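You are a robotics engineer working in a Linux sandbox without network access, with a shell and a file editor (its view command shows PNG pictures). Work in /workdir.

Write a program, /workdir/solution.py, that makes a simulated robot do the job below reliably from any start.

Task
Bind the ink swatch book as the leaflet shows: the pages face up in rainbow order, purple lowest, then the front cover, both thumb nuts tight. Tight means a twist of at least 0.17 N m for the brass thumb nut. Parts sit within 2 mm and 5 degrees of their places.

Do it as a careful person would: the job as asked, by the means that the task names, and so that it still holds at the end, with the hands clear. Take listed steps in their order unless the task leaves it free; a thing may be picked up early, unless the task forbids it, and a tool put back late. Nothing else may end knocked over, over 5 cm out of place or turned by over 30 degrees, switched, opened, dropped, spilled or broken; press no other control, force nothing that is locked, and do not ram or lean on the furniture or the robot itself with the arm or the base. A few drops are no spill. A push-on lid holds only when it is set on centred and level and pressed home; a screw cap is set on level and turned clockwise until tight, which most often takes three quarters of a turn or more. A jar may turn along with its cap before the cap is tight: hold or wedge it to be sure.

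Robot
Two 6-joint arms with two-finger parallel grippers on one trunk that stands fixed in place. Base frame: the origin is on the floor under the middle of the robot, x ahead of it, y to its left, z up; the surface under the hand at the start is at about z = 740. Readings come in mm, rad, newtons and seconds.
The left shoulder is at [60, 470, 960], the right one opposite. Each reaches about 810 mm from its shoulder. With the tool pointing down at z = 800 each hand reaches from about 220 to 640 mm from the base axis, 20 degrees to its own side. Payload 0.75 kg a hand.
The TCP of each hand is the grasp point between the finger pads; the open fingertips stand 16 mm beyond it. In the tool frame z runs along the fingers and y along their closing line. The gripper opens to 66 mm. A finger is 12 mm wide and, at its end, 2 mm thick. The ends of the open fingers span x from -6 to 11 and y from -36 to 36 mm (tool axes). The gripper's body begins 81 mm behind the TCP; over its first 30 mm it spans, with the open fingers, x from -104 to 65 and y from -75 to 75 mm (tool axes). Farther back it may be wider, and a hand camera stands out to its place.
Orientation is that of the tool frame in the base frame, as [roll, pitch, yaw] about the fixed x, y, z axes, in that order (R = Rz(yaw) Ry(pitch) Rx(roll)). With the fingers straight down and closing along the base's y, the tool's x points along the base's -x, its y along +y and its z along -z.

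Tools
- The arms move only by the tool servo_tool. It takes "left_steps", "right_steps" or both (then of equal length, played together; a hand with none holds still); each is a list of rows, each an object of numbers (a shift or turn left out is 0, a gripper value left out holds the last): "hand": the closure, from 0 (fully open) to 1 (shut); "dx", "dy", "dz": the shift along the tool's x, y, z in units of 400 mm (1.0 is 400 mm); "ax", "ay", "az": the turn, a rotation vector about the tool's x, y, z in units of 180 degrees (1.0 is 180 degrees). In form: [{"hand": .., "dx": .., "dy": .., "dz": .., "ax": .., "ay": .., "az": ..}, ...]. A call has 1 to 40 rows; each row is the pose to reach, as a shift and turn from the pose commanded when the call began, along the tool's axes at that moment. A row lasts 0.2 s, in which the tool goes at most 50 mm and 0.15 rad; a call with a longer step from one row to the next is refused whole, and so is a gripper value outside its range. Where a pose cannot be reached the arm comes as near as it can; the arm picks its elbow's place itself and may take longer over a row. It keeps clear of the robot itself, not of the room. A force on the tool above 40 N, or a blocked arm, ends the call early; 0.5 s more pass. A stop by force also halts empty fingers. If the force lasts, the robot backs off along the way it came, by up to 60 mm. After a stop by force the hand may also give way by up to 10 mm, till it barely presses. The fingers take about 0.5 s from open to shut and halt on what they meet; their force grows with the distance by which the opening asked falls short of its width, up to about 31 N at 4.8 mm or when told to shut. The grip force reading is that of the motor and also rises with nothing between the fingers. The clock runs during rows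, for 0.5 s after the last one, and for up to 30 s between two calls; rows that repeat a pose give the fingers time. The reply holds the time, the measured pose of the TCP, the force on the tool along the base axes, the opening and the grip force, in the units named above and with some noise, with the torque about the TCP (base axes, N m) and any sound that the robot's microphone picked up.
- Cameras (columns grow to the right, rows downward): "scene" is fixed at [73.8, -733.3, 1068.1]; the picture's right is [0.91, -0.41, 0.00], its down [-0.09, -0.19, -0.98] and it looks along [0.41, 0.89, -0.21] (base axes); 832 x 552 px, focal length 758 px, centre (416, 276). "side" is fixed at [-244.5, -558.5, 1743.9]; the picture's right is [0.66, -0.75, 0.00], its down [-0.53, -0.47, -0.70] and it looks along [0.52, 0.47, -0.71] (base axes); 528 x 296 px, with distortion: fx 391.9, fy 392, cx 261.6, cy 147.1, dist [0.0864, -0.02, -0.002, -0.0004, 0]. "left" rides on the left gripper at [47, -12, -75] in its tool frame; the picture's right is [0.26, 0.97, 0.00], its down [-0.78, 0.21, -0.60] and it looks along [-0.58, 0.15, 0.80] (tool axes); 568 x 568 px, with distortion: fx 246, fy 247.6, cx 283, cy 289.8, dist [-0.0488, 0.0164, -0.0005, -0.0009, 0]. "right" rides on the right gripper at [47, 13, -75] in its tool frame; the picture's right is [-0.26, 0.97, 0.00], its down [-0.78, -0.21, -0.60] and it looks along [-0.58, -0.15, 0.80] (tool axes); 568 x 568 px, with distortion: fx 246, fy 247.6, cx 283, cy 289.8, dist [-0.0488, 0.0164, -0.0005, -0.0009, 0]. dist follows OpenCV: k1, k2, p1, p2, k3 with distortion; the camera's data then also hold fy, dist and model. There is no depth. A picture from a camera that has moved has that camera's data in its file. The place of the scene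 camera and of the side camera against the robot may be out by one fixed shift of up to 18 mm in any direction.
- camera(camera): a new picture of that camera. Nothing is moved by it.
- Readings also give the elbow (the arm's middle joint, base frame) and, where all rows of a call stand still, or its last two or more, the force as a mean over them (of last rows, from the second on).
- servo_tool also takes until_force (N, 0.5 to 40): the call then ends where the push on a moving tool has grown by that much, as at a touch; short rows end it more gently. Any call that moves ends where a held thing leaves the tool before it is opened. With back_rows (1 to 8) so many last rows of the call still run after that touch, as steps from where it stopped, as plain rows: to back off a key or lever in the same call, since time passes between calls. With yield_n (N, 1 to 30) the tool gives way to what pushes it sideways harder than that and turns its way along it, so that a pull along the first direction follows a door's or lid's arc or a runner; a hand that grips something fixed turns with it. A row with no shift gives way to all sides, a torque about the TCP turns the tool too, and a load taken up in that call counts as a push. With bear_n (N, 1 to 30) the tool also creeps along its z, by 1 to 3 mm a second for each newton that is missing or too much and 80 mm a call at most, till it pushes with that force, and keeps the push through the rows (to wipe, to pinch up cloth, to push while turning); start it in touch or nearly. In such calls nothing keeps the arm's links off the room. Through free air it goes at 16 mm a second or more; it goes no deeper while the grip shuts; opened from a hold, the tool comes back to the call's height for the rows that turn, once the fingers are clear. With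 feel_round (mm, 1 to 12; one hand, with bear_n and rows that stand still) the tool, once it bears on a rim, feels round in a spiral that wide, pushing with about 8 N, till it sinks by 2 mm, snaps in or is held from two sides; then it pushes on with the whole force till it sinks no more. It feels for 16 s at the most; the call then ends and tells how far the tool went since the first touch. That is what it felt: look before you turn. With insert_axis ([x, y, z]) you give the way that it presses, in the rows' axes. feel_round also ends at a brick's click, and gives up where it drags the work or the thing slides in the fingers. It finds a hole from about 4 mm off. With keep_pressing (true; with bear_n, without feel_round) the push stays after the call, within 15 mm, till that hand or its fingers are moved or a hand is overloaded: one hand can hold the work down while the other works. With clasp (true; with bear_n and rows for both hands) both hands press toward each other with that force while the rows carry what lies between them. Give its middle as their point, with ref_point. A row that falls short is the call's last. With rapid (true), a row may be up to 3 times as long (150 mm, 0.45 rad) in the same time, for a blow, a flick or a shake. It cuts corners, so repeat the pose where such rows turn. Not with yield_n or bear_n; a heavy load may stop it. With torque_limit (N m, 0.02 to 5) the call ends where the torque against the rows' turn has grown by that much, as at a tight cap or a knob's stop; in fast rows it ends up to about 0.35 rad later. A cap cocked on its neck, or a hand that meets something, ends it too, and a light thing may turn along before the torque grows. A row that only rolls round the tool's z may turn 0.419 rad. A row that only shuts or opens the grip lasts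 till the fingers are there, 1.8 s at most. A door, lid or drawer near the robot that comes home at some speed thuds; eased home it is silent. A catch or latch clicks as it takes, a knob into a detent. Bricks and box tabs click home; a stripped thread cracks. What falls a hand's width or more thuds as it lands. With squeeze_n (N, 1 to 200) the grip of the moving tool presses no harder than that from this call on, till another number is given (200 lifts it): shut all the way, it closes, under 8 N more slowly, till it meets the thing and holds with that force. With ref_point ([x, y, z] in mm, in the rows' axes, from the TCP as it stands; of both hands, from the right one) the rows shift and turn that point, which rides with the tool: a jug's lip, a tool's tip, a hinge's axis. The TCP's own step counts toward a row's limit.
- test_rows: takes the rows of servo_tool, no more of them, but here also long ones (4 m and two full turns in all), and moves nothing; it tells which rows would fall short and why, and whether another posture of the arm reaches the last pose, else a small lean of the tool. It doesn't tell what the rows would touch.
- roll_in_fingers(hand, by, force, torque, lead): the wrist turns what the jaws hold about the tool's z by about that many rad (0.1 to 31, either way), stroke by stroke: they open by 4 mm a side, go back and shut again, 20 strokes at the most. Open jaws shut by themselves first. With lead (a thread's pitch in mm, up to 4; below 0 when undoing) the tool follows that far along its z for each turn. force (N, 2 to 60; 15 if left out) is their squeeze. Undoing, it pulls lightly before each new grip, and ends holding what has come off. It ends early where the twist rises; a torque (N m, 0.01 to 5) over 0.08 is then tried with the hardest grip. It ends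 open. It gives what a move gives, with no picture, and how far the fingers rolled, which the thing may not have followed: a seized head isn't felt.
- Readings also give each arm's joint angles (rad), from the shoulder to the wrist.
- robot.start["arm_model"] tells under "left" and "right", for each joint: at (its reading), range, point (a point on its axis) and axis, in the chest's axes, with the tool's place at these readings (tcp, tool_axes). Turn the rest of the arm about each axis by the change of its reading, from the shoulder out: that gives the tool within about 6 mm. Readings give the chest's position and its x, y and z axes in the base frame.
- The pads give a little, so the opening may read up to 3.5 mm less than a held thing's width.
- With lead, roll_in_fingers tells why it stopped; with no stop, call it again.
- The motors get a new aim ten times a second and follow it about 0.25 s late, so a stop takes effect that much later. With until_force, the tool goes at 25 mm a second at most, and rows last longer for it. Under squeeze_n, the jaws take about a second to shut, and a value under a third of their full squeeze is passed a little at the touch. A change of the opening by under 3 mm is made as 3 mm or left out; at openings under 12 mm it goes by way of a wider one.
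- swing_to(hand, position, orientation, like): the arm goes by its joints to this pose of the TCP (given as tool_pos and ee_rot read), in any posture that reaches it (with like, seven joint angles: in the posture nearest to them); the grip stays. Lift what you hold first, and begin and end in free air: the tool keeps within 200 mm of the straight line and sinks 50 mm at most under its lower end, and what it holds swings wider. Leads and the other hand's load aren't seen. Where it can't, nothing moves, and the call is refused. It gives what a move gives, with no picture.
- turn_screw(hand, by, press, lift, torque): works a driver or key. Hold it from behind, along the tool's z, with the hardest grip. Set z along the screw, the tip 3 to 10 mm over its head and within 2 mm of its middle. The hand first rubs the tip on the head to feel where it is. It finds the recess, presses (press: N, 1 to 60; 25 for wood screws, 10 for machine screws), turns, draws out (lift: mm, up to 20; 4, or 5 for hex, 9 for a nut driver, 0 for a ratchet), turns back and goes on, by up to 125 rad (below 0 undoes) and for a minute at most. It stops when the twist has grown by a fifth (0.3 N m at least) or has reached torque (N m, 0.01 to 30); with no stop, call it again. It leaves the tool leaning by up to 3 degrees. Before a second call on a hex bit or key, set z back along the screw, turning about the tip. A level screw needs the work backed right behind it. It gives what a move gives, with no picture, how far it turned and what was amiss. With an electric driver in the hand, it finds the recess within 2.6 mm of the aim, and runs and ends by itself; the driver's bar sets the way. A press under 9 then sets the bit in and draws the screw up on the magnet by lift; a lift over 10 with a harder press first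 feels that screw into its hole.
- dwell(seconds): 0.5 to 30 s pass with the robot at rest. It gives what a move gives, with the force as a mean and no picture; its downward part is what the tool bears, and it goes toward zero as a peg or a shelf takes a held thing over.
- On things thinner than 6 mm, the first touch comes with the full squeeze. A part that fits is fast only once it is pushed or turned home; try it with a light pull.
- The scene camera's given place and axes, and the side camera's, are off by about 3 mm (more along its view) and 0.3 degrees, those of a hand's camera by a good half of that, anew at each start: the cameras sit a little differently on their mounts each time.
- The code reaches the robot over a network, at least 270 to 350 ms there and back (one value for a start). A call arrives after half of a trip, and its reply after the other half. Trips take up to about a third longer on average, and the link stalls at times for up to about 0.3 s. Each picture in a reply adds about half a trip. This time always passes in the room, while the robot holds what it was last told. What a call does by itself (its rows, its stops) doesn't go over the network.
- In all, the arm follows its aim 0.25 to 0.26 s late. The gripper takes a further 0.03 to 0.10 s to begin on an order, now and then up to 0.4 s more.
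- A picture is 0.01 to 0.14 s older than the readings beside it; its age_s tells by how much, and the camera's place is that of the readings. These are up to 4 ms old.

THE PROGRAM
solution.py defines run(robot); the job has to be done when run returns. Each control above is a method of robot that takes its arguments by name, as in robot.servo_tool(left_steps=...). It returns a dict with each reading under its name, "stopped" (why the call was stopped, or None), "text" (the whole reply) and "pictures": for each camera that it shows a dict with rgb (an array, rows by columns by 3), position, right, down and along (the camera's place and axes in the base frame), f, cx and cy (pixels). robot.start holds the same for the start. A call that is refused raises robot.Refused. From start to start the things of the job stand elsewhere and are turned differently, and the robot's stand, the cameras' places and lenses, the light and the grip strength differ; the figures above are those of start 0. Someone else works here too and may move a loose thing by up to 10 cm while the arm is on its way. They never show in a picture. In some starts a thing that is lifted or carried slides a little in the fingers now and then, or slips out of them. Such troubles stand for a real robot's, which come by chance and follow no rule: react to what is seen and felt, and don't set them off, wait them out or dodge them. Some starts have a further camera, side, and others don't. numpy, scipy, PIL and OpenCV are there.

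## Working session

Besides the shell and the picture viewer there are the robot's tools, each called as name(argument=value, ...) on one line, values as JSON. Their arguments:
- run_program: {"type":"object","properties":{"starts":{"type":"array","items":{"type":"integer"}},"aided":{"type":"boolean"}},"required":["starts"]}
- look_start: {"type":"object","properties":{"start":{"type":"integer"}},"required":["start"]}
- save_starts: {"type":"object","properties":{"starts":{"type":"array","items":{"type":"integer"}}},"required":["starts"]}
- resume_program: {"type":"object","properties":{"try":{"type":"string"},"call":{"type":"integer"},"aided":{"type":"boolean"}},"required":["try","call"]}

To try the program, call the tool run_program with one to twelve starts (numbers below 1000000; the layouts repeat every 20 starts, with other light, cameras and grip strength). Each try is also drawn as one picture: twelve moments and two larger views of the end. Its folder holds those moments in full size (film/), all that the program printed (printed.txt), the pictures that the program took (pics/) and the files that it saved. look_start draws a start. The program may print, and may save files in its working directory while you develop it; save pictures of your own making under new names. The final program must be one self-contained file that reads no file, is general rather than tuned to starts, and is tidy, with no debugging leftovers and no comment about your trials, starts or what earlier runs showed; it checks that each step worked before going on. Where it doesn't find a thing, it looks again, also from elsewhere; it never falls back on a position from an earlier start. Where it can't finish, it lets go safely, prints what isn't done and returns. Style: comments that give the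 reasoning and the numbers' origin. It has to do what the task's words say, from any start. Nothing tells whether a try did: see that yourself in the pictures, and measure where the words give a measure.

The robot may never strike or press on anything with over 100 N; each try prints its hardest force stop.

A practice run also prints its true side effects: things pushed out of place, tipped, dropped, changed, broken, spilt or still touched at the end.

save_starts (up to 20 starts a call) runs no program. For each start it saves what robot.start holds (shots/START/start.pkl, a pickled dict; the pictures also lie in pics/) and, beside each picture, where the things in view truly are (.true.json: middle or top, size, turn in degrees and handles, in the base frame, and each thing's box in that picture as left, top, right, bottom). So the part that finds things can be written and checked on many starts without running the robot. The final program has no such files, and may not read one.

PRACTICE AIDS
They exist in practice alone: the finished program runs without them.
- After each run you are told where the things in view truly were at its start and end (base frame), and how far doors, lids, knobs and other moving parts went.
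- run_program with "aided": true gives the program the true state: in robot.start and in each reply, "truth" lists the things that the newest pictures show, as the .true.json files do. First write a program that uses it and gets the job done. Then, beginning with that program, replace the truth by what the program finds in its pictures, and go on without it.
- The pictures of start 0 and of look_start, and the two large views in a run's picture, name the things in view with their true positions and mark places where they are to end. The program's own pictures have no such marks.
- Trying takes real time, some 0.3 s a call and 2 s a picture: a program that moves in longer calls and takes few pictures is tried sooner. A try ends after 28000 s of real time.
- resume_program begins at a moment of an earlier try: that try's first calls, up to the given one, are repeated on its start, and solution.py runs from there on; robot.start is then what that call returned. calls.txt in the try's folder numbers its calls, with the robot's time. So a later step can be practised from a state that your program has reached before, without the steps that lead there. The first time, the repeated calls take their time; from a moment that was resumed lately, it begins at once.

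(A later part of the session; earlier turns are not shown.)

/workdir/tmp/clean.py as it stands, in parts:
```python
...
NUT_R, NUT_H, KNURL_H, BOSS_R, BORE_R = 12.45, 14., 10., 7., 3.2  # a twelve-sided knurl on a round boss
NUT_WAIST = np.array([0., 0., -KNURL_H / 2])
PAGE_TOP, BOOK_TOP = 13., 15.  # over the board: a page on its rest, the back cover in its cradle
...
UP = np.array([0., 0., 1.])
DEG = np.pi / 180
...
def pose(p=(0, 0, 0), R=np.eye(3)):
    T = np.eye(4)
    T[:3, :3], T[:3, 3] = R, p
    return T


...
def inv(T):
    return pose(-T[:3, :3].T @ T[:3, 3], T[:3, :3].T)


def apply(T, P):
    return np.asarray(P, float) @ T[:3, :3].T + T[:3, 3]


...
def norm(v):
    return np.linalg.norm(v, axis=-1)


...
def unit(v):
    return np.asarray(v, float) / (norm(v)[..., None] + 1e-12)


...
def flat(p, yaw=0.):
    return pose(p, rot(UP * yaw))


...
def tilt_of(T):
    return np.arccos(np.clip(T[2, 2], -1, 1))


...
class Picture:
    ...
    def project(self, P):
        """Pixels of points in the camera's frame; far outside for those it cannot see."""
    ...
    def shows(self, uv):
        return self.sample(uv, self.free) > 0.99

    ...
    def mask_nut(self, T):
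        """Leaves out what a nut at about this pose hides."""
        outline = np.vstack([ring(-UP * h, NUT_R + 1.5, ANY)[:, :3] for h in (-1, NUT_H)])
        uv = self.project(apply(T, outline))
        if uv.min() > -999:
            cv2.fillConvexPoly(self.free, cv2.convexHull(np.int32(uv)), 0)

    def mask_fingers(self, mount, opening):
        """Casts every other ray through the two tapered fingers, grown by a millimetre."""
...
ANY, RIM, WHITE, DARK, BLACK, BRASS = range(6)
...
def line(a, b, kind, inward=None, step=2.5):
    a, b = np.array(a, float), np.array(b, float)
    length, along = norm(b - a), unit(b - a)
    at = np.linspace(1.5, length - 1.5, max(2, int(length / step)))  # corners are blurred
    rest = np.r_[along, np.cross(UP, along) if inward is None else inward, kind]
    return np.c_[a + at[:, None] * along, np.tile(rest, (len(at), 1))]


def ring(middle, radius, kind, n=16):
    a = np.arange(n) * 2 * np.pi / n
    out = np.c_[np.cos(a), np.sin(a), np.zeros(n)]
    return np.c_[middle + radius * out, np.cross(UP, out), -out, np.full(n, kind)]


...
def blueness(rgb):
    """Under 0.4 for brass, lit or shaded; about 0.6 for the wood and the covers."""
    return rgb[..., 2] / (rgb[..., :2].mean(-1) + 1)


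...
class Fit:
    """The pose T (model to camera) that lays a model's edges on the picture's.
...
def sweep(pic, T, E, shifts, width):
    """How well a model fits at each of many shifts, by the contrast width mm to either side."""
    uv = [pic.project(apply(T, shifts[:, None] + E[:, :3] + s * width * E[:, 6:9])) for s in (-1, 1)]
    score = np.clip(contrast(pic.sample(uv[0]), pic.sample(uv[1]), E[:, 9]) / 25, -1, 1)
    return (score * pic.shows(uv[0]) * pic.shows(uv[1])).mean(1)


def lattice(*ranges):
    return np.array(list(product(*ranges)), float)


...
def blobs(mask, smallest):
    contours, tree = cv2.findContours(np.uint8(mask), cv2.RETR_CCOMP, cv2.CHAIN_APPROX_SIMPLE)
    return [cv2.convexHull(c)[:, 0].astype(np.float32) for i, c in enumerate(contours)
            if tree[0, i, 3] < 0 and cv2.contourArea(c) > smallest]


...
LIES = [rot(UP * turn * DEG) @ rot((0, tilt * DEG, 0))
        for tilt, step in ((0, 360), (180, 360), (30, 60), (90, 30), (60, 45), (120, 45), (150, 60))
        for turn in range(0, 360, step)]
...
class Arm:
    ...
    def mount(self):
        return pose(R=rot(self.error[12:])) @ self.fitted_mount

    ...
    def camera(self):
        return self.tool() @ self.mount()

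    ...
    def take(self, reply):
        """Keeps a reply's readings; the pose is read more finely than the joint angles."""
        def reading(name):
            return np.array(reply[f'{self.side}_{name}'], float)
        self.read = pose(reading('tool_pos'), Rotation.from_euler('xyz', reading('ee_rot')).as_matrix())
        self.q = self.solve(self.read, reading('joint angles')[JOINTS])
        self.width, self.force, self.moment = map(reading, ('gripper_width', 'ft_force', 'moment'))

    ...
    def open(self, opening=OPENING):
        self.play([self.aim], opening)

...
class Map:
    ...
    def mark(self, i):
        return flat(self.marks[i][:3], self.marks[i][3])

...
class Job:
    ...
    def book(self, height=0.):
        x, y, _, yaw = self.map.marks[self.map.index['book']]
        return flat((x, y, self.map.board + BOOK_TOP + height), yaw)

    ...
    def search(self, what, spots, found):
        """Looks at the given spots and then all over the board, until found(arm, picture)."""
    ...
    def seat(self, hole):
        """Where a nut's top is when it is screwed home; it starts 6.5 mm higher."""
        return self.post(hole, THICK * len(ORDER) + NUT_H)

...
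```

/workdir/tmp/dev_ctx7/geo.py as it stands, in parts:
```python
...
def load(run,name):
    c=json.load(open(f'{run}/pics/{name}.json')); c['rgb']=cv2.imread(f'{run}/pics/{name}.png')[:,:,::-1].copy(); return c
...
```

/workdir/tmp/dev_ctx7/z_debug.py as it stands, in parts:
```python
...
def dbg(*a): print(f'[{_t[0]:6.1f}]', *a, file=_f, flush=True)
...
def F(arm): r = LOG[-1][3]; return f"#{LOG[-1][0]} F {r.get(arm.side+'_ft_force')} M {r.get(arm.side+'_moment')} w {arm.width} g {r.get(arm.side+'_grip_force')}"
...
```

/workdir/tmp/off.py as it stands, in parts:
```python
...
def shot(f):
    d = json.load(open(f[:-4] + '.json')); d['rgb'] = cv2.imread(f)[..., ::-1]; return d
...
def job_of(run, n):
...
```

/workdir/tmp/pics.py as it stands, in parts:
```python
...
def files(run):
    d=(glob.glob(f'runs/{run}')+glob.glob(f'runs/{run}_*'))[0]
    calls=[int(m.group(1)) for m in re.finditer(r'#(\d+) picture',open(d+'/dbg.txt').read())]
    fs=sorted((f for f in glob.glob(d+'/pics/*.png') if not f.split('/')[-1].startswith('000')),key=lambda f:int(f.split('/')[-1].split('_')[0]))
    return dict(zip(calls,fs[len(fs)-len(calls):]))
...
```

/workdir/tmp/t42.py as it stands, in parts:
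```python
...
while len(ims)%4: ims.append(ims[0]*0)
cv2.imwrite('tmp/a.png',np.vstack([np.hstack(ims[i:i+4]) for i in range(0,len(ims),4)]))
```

```bash
cd /workdir && cat > tmp/t43.py <<'E'
# collects pictures of searches and close looks for nuts
from off import *
import re,os
cases=[]
for d in sorted(glob.glob('/workdir/runs/01[1459]_*')+glob.glob('/workdir/runs/029_*')):
    run=d.split('/')[-1]
    sts=sorted(int(f.split('state')[1][:-4]) for f in glob.glob(d+'/state*.pkl'))
    if not sts: continue
    lines=open(d+'/dbg.txt').read().split('\n'); last=None; got=[]; armed=False
    for l in lines:
        m=re.search(r'#(\d+) picture (left|right)',l)
        if m:
            last=(int(m.group(1)),m.group(2))
            if armed: got.append((*last,'close')); armed=False
        if '  nuts ' in l: got.append((*last,'search'))
        if 'open went' in l and 'w 44' in l or 'w 43.9' in l and 'open went' in l: armed= bool(got) and got[-1][2]=='search' and got[-1][0]==last[0]
    if len(got)>100: got=got[:30]+got[30:90:4]
    L={n:r for n,_,_,r in pickle.load(open(d+'/log.pkl','rb'))}; F=files(run); jobs={}
    for c,side,kind in got:
        n=min([s for s in sts if s>=c] or [sts[-1]])
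        if n not in jobs: jobs[n]=job_of(run,n)
        j=jobs[n]; arm=j.arms[side=='right']
        try: arm.take(L[c-1])
        except Exception as e: print(run,c,e); continue
        cases.append(dict(run=run,c=c,kind=kind,file=F[c],mount=arm.mount(),width=float(arm.width),camera=arm.camera(),book=j.book(),state=n,fastened=[j.seat(h) for h in j.fastened],side=side))
    print(run,len(got))
pickle.dump(cases,open('tmp/nutset.pkl','wb')); print(len(cases))
E
python3 tmp/t43.py 2>&1 | tr '\n' ';'; grep -h "TRUTH.*nut" runs/01[589]_*/dbg.txt | cut -c1-200 | head -40
```

```text
Traceback (most recent call last):;  File "/workdir/tmp/t43.py", line 25, in <module>;    cases.append(dict(run=run,c=c,kind=kind,file=F[c],mount=arm.mount(),width=float(arm.width),camera=arm.camera(),book=j.book(),state=n,fastened=[j.seat(h) for h in j.fastened],side=side));                                                                                                                        ~~~~~~^^;  File "<string>", line 985, in book;AttributeError: 'Map' object has no attribute 'board';[1042.1] TRUTH {'name': 'brass thumb nut', 'centre': [404.0, 138.0, 757.0], 'yaw': -100.0, 'tilt': 0, 'foot_top_z': [750.0, 764.0]}
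[1042.1] TRUTH {'name': 'brass thumb nut', 'centre': [332.0, -5.0, 757.0], 'yaw': -90.0, 'tilt': 0, 'foot_top_z': [750.0, 764.0]}
[1080.3] TRUTH {'name': 'brass thumb nut', 'centre': [424.0, 117.0, 759.0], 'yaw': -96.0, 'tilt': 32, 'foot_top_z': [745.0, 774.0]}
[1080.3] TRUTH {'name': 'brass thumb nut', 'centre': [332.0, -5.0, 757.0], 'yaw': -90.0, 'tilt': 0, 'foot_top_z': [750.0, 764.0]}
[1111.9] TRUTH {'name': 'brass thumb nut', 'centre': [424.0, 117.0, 759.0], 'yaw': -96.0, 'tilt': 32, 'foot_top_z': [745.0, 774.0]}
[1111.9] TRUTH {'name': 'brass thumb nut', 'centre': [333.0, 0.0, 757.0], 'yaw': -78.0, 'tilt': 0, 'foot_top_z': [750.0, 764.0]}
[ 835.5] TRUTH {'name': 'brass thumb nut', 'centre': [332.0, 176.0, 757.0], 'yaw': -90.0, 'tilt': 0, 'foot_top_z': [750.0, 764.0]}
[ 835.5] TRUTH {'name': 'brass thumb nut', 'centre': [332.0, 95.0, 757.0], 'yaw': -90.0, 'tilt': 0, 'foot_top_z': [750.0, 764.0]}
[ 949.1] TRUTH {'name': 'brass thumb nut', 'centre': [435.0, 175.0, 800.0], 'yaw': -81.0, 'tilt': 0, 'foot_top_z': [793.0, 807.0]}
[ 949.1] TRUTH {'name': 'brass thumb nut', 'centre': [330.0, 100.0, 757.0], 'yaw': -89.0, 'tilt': 0, 'foot_top_z': [750.0, 764.0]}
[1999.8] TRUTH {'name': 'brass thumb nut', 'centre': [333.0, 226.0, 757.0], 'yaw': -90.0, 'tilt': 0, 'foot_top_z': [750.0, 764.0]}
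[1999.8] TRUTH {'name': 'brass thumb nut', 'centre': [332.0, 145.0, 757.0], 'yaw': -90.0, 'tilt': 0, 'foot_top_z': [750.0, 764.0]}
[2092.8] TRUTH {'name': 'brass thumb nut', 'centre': [434.0, 226.0, 800.0], 'yaw': -82.0, 'tilt': 0, 'foot_top_z': [793.0, 807.0]}
[2092.8] TRUTH {'name': 'brass thumb nut', 'centre': [411.0, 142.0, 787.0], 'yaw': -83.0, 'tilt': 0, 'foot_top_z': [780.0, 794.0]}
[1019.9] TRUTH {'name': 'brass thumb nut', 'centre': [298.0, 73.0, 757.0], 'yaw': -147.0, 'tilt': 180, 'foot_top_z': [750.0, 764.0]}
[1019.9] TRUTH {'name': 'brass thumb nut', 'centre': [280.0, -4.0, 757.0], 'yaw': -90.0, 'tilt': 0, 'foot_top_z': [750.0, 764.0]}
[1108.5] TRUTH {'name': 'brass thumb nut', 'centre': [298.0, 73.0, 757.0], 'yaw': -147.0, 'tilt': 180, 'foot_top_z': [750.0, 764.0]}
[1108.5] TRUTH {'name': 'brass thumb nut', 'centre': [280.0, -4.0, 757.0], 'yaw': -90.0, 'tilt': 0, 'foot_top_z': [750.0, 764.0]}
[ 876.8] TRUTH {'name': 'brass thumb nut', 'centre': [412.0, 139.0, 757.0], 'yaw': 38.0, 'tilt': 0, 'foot_top_z': [750.0, 764.0]}
[ 876.8] TRUTH {'name': 'brass thumb nut', 'centre': [418.0, 63.0, 757.0], 'yaw': 65.0, 'tilt': 0, 'foot_top_z': [750.0, 764.0]}
[ 977.2] TRUTH {'name': 'brass thumb nut', 'centre': [534.0, 126.0, 800.0], 'yaw': 44.0, 'tilt': 0, 'foot_top_z': [793.0, 807.0]}
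[ 977.2] TRUTH {'name': 'brass thumb nut', 'centre': [424.0, 60.0, 757.0], 'yaw': 64.0, 'tilt': 0, 'foot_top_z': [750.0, 764.0]}
[1073.0] TRUTH {'name': 'brass thumb nut', 'centre': [271.0, 62.0, 762.0], 'yaw': -167.0, 'tilt': 90, 'foot_top_z': [745.0, 778.0]}
[1073.0] TRUTH {'name': 'brass thumb nut', 'centre': [280.0, -4.0, 757.0], 'yaw': -90.0, 'tilt': 0, 'foot_top_z': [750.0, 764.0]}
[1252.9] TRUTH {'name': 'brass thumb nut', 'centre': [272.0, 61.0, 757.0], 'yaw': 170.0, 'tilt': 0, 'foot_top_z': [750.0, 764.0]}
[1252.9] TRUTH {'name': 'brass thumb nut', 'centre': [280.0, -4.0, 757.0], 'yaw': -90.0, 'tilt': 0, 'foot_top_z': [750.0, 764.0]}
[1341.6] TRUTH {'name': 'brass thumb nut', 'centre': [382.0, 76.0, 800.0], 'yaw': -162.0, 'tilt': 0, 'foot_top_z': [793.0, 807.0]}
[1341.6] TRUTH {'name': 'brass thumb nut', 'centre': [280.0, -4.0, 757.0], 'yaw': -90.0, 'tilt': 0, 'foot_top_z': [750.0, 764.0]}
[1159.0] TRUTH {'name': 'brass thumb nut', 'centre': [411.0, 139.0, 757.0], 'yaw': 38.0, 'tilt': 0, 'foot_top_z': [750.0, 764.0]}
[1159.0] TRUTH {'name': 'brass thumb nut', 'centre': [447.0, 67.0, 757.0], 'yaw': 73.0, 'tilt': 0, 'foot_top_z': [750.0, 764.0]}
[1281.5] TRUTH {'name': 'brass thumb nut', 'centre': [419.0, 136.0, 757.0], 'yaw': 38.0, 'tilt': 0, 'foot_top_z': [750.0, 764.0]}
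[1281.5] TRUTH {'name': 'brass thumb nut', 'centre': [534.0, 125.0, 800.0], 'yaw': 58.0, 'tilt': 0, 'foot_top_z': [793.0, 807.0]}
[1158.1] TRUTH {'name': 'brass thumb nut', 'centre': [282.0, 75.0, 757.0], 'yaw': -90.0, 'tilt': 0, 'foot_top_z': [750.0, 764.0]}
[1158.1] TRUTH {'name': 'brass thumb nut', 'centre': [291.0, 7.0, 757.0], 'yaw': -85.0, 'tilt': 0, 'foot_top_z': [750.0, 764.0]}
[1298.6] TRUTH {'name': 'brass thumb nut', 'centre': [384.0, 75.0, 800.0], 'yaw': -80.0, 'tilt': 0, 'foot_top_z': [793.0, 807.0]}
[1298.6] TRUTH {'name': 'brass thumb nut', 'centre': [290.0, 1.0, 757.0], 'yaw': -86.0, 'tilt': 0, 'foot_top_z': [750.0, 764.0]}
[1198.6] TRUTH {'name': 'brass thumb nut', 'centre': [432.0, 175.0, 757.0], 'yaw': -90.0, 'tilt': 0, 'foot_top_z': [750.0, 764.0]}
[1198.6] TRUTH {'name': 'brass thumb nut', 'centre': [452.0, 126.0, 757.0], 'yaw': -146.0, 'tilt': 180, 'foot_top_z': [750.0, 764.0]}
[1316.5] TRUTH {'name': 'brass thumb nut', 'centre': [534.0, 175.0, 800.0], 'yaw': -85.0, 'tilt': 0, 'foot_top_z': [793.0, 807.0]}
[1316.5] TRUTH {'name': 'brass thumb nut', 'centre': [441.0, 151.0, 757.0], 'yaw': -142.0, 'tilt': 180, 'foot_top_z': [750.0, 764.0]}
```

```bash
cd /workdir && python3 - <<'E'
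s=open('tmp/t43.py').read()
s=s.replace("book=j.book()","book=j.map.mark(j.map.index['book'])").replace("fastened=[j.seat(h) for h in j.fastened]","fastened=[apply(j.map.mark(j.map.index['book']),h+35*UP) for h in j.fastened]")
open('tmp/t43.py','w').write(s)
E
python3 tmp/t43.py 2>&1 | tr '\n' ';'
```

```text
Traceback (most recent call last):;  File "/workdir/tmp/t43.py", line 25, in <module>;    cases.append(dict(run=run,c=c,kind=kind,file=F[c],mount=arm.mount(),width=float(arm.width),camera=arm.camera(),book=j.map.mark(j.map.index['book']),state=n,fastened=[apply(j.map.mark(j.map.index['book']),h+35*UP) for h in j.fastened],side=side));                                                                                                                                                                                                                                  ^^^^^^^^^^;AttributeError: 'Job' object has no attribute 'fastened'. Did you mean: 'fasten'?;
```

```bash
cd /workdir && sed -i "s/for h in j.fastened\]/for h in getattr(j,'fastened',[])]/; s/01\[1459\]_/01[459]_/" tmp/t43.py && python3 tmp/t43.py 2>&1 | tr '\n' ';'
cat > tmp/t44.py <<'E'
# all lies for all candidate blobs, with the new model
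from off import *
import multiprocessing as mp
cv2.setNumThreads(1)
def nut_edges(eye):
    c = ring(UP * 0, NUT_R, ANY, 12)[:, :3]
    side = unit(np.cross(UP, eye))
    flanks = [(p, p - UP * KNURL_H) for p in c[np.argsort(c @ side)[[0, -1]]]]
    flanks += [(s * BOSS_R * side - UP * KNURL_H, s * BOSS_R * side - UP * NUT_H) for s in (-1, 1)]
    E = np.vstack([line(c[i - 1] - UP * h, c[i] - UP * h, ANY, step=2.) for i in range(12) for h in (0, KNURL_H)]
                  + [line(a, b, ANY, step=1.5) for a, b in flanks]
                  + [ring(-UP * h, r, ANY, n) for h, r, n in ((0, BORE_R, 12), (NUT_H, BORE_R, 12), (NUT_H, BOSS_R, 20))])
    sight = unit(eye - E[:, :3])
    across = np.cross(sight, E[:, 3:6])
    E[:, 6:9] = unit(across)
    P = E[:, None, :3] + sight[:, None] * np.arange(1, 25)[:, None]
    radius = np.where(P[..., 2] > -KNURL_H, NUT_R, BOSS_R) - 0.6
    hidden = ((np.abs(P[..., 2] + NUT_H / 2) < NUT_H / 2) & (norm(P[..., :2]) < radius)).any(1)
    return E[~hidden & (norm(across) > 0.65)]
PARTS=[np.vstack([ring(-UP*h,r,ANY)[:,:3] for h in hs]) for r,hs in ((NUT_R-.15,(0,KNURL_H)),(BOSS_R,(KNURL_H,NUT_H)))]
def overlap(pic,T,blue):
    shape=np.zeros(blue.shape,np.uint8)
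    for P in PARTS: cv2.fillConvexPoly(shape,cv2.convexHull(np.int32(16*pic.project(apply(T,P)))),1,shift=4)
    near=cv2.dilate(shape,np.ones((9,9)))*pic.free>0
    b=blue[near]; s=shape[near]>0
    if s.sum()<20 or (~s).sum()<20: return 0,0,0
    t=(np.median(b[s])+np.median(b[~s]))/2
    return ((b<t)&s).sum()/((b<t)|s).sum(),np.median(b[s]),np.median(b[~s])
def cands(pic,camera,book):
    blue, tried = blueness(pic.img), []
    for threshold in np.arange(0.2, 0.55, 0.08):
        for hull in blobs(blue < threshold, 80):
            rays = unit(pic.rays(hull)) @ camera[:3, :3].T
            across = norm(rays[:, None] - rays)
            sight = unit(rays[list(np.unravel_index(across.argmax(), across.shape))].sum(0))
            by_size = 26 / across.max()
            by_level = (camera[2, 3] - (book[2] - BOOK_TOP + NUT_H - KNURL_H / 2)) / max(-sight[2], 0.1)
            waist = camera[:3, 3] + sight * (by_level if by_size > by_level - 15 else by_size)
            x, y, z = waist - book
            if (by_size < 1.3 * by_level and -250 < x < 140 and abs(y) < 300 and z < 45 and all(norm(waist - w) > 4 for w in tried)):
                tried.append(waist); yield waist,threshold
def load(k):
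    pic=Picture(shot(k['file'])); pic.mask_fingers(k['mount'],k['width'])
    for s in k['fastened']: pic.mask_nut(inv(k['camera'])@pose(s))
    return pic
def work(k):
    pic=load(k); cam=k['camera']; blue=blueness(pic.img); out=[]; good=[]
    for waist,thr in cands(pic,cam,k['book'][:3,3]):
        if not pic.shows(pic.project(apply(inv(cam),[waist])))[0]: continue
        if any(norm(np.cross(unit(waist-cam[:3,3]),g-cam[:3,3]))<16 for g in good): continue
        res=[]
        for i,R in enumerate(LIES):
            tilt=.02 if i<2 else .1
            guess=inv(cam)@pose(waist,R)@pose(-NUT_WAIST)
            side=np.arange(-3,3.1,.75); shifts=lattice(side,side,np.linspace(-4,4,5))
            guess = guess @ pose(shifts[np.argmax(sweep(pic, guess, nut_edges(inv(guess)[:3, 3]), shifts, 0.8))])
            for depth in (4.,1.):
                fit = max((Fit(pic, T, nut_edges(inv(T)[:3, 3]), (3, 2.5, 2, 2), (5., 5., depth, tilt, tilt, .2)) for T in (guess, guess @ flat(UP * 0, 15 * DEG))), key=lambda f: f.share)
                guess=fit.T
                if fit.share<.6: break
            res.append((fit.share,fit.seen,*overlap(pic,fit.T,blue),cam@fit.T))
        out.append((waist,thr,res))
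        if max(r[0]*r[2] for r in res)>.7: good.append(waist)
    return out
if __name__=='__main__':
    cases=pickle.load(open('tmp/nutset.pkl','rb'))
    with mp.Pool(2) as p: R=p.map(work,cases,1)
    pickle.dump(R,open('tmp/nutres.pkl','wb')); print(sum(map(len,R)))
E
time OMP_NUM_THREADS=1 OPENBLAS_NUM_THREADS=1 python3 tmp/t44.py
```

```text
014_start20 8;014_start26 3;014_start28 3;014_start29 3;014_start31 8;014_start32 4;014_start36 2;014_start39 3;014_start47 6;015_start0 45;015_start1 7;015_start19 0;015_start3 45;015_start6 45;015_start7 10;019_start101 0;019_start104 0;019_start107 9;019_start109 11;019_start111 0;019_start113 0;019_start118 9;019_start119 0;029_start118 52;273;
Still running in the background as job /tmp/bash_jobs.1000/1c9b614c0864 (pid 8882).
```

```bash
cd /workdir && cat /tmp/bash_jobs.1000/1c9b614c0864/stdout | tail -1; cat > tmp/t45.py <<'E'
from off import *
cases=pickle.load(open('tmp/nutset.pkl','rb')); R=pickle.load(open('tmp/nutres.pkl','rb'))
items=[]
for k,out in zip(cases,R):
    for waist,thr,res in out:
        b=max(range(len(res)),key=lambda i:res[i][0]*res[i][2]*(res[i][1]>25))
        items.append((res[b][0]*res[b][2],k,b,res))
print(len(items), np.histogram([i[0] for i in items],np.arange(0,1.01,.05))[0])
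items.sort(key=lambda i:-i[0])
lo,hi=float(sys.argv[1]),float(sys.argv[2])
sel=[i for i in items if lo<=i[0]<hi][:120]; ims=[]
for sc,k,b,res in sel:
    pic=Picture(shot(k['file'])); T=inv(k['camera'])@res[b][5]; u=np.int32(pic.project(apply(T,NUT_WAIST)))
    im=cv2.copyMakeBorder(cv2.imread(k['file']),40,40,40,40,0)[max(u[1],0):u[1]+80,max(u[0],0):u[0]+80]
    im=cv2.resize(im,(160,160),interpolation=cv2.INTER_CUBIC) if im.size else np.zeros((160,160,3),np.uint8)
    cv2.putText(im,f'{res[b][0]:.2f} {res[b][2]:.2f} t{np.degrees(tilt_of(res[b][5])):.0f}',(2,14),0,.45,(255,0,0),1,cv2.LINE_AA)
    cv2.putText(im,f"{k['run'][1:3]}_{k['run'][9:]} {k['c']} z{apply(res[b][5],NUT_WAIST)[2]-k['book'][2,3]+15:.0f}",(2,154),0,.42,(255,0,0),1,cv2.LINE_AA)
    ims.append(im)
while len(ims)%12: ims.append(ims[0]*0)
cv2.imwrite('tmp/a.png',np.vstack([np.hstack(ims[i:i+12]) for i in range(0,len(ims),12)]))
E
python3 tmp/t45.py 0.55 0.76
```

```text
014_start20 8;014_start26 3;014_start28 3;014_start29 3;014_start31 8;014_start32 4;014_start36 2;014_start39 3;014_start47 6;015_start0 45;015_start1 7;015_start19 0;015_start3 45;015_start6 45;015_start7 10;019_start101 0;019_start104 0;019_start107 9;019_start109 11;019_start111 0;019_start113 0;019_start118 9;019_start119 0;029_start118 52;273;1141
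1141 [ 11  19  29  60 185 195 159 100  65  58  42  13   5   9  13  30  40  71  36   1]
```

View /workdir/tmp/a.png

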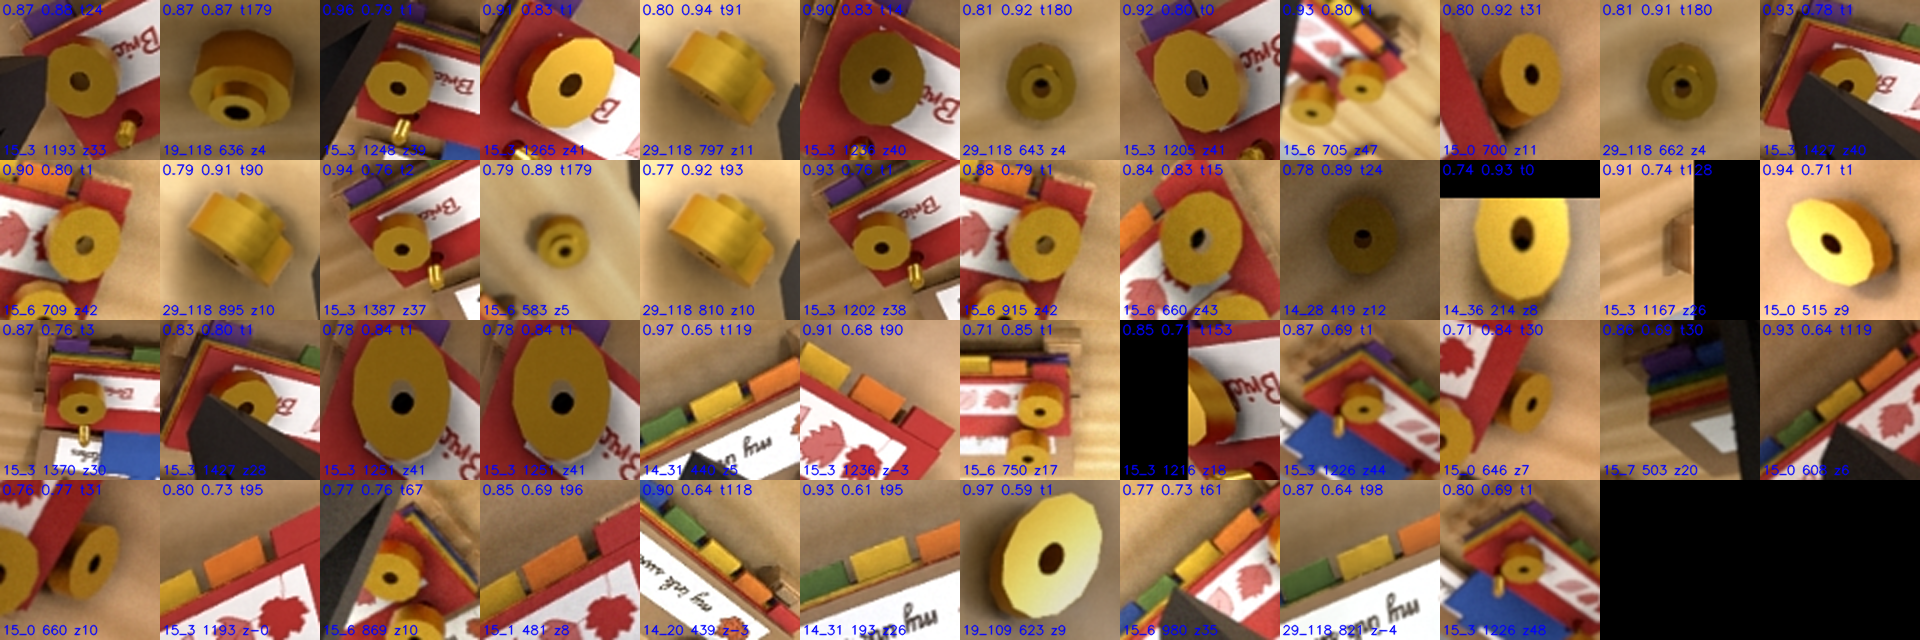

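```bash
cd /workdir && python3 tmp/t45.py 0.76 0.875
```

```text
1141 [ 11  19  29  60 185 195 159 100  65  58  42  13   5   9  13  30  40  71  36   1]
```

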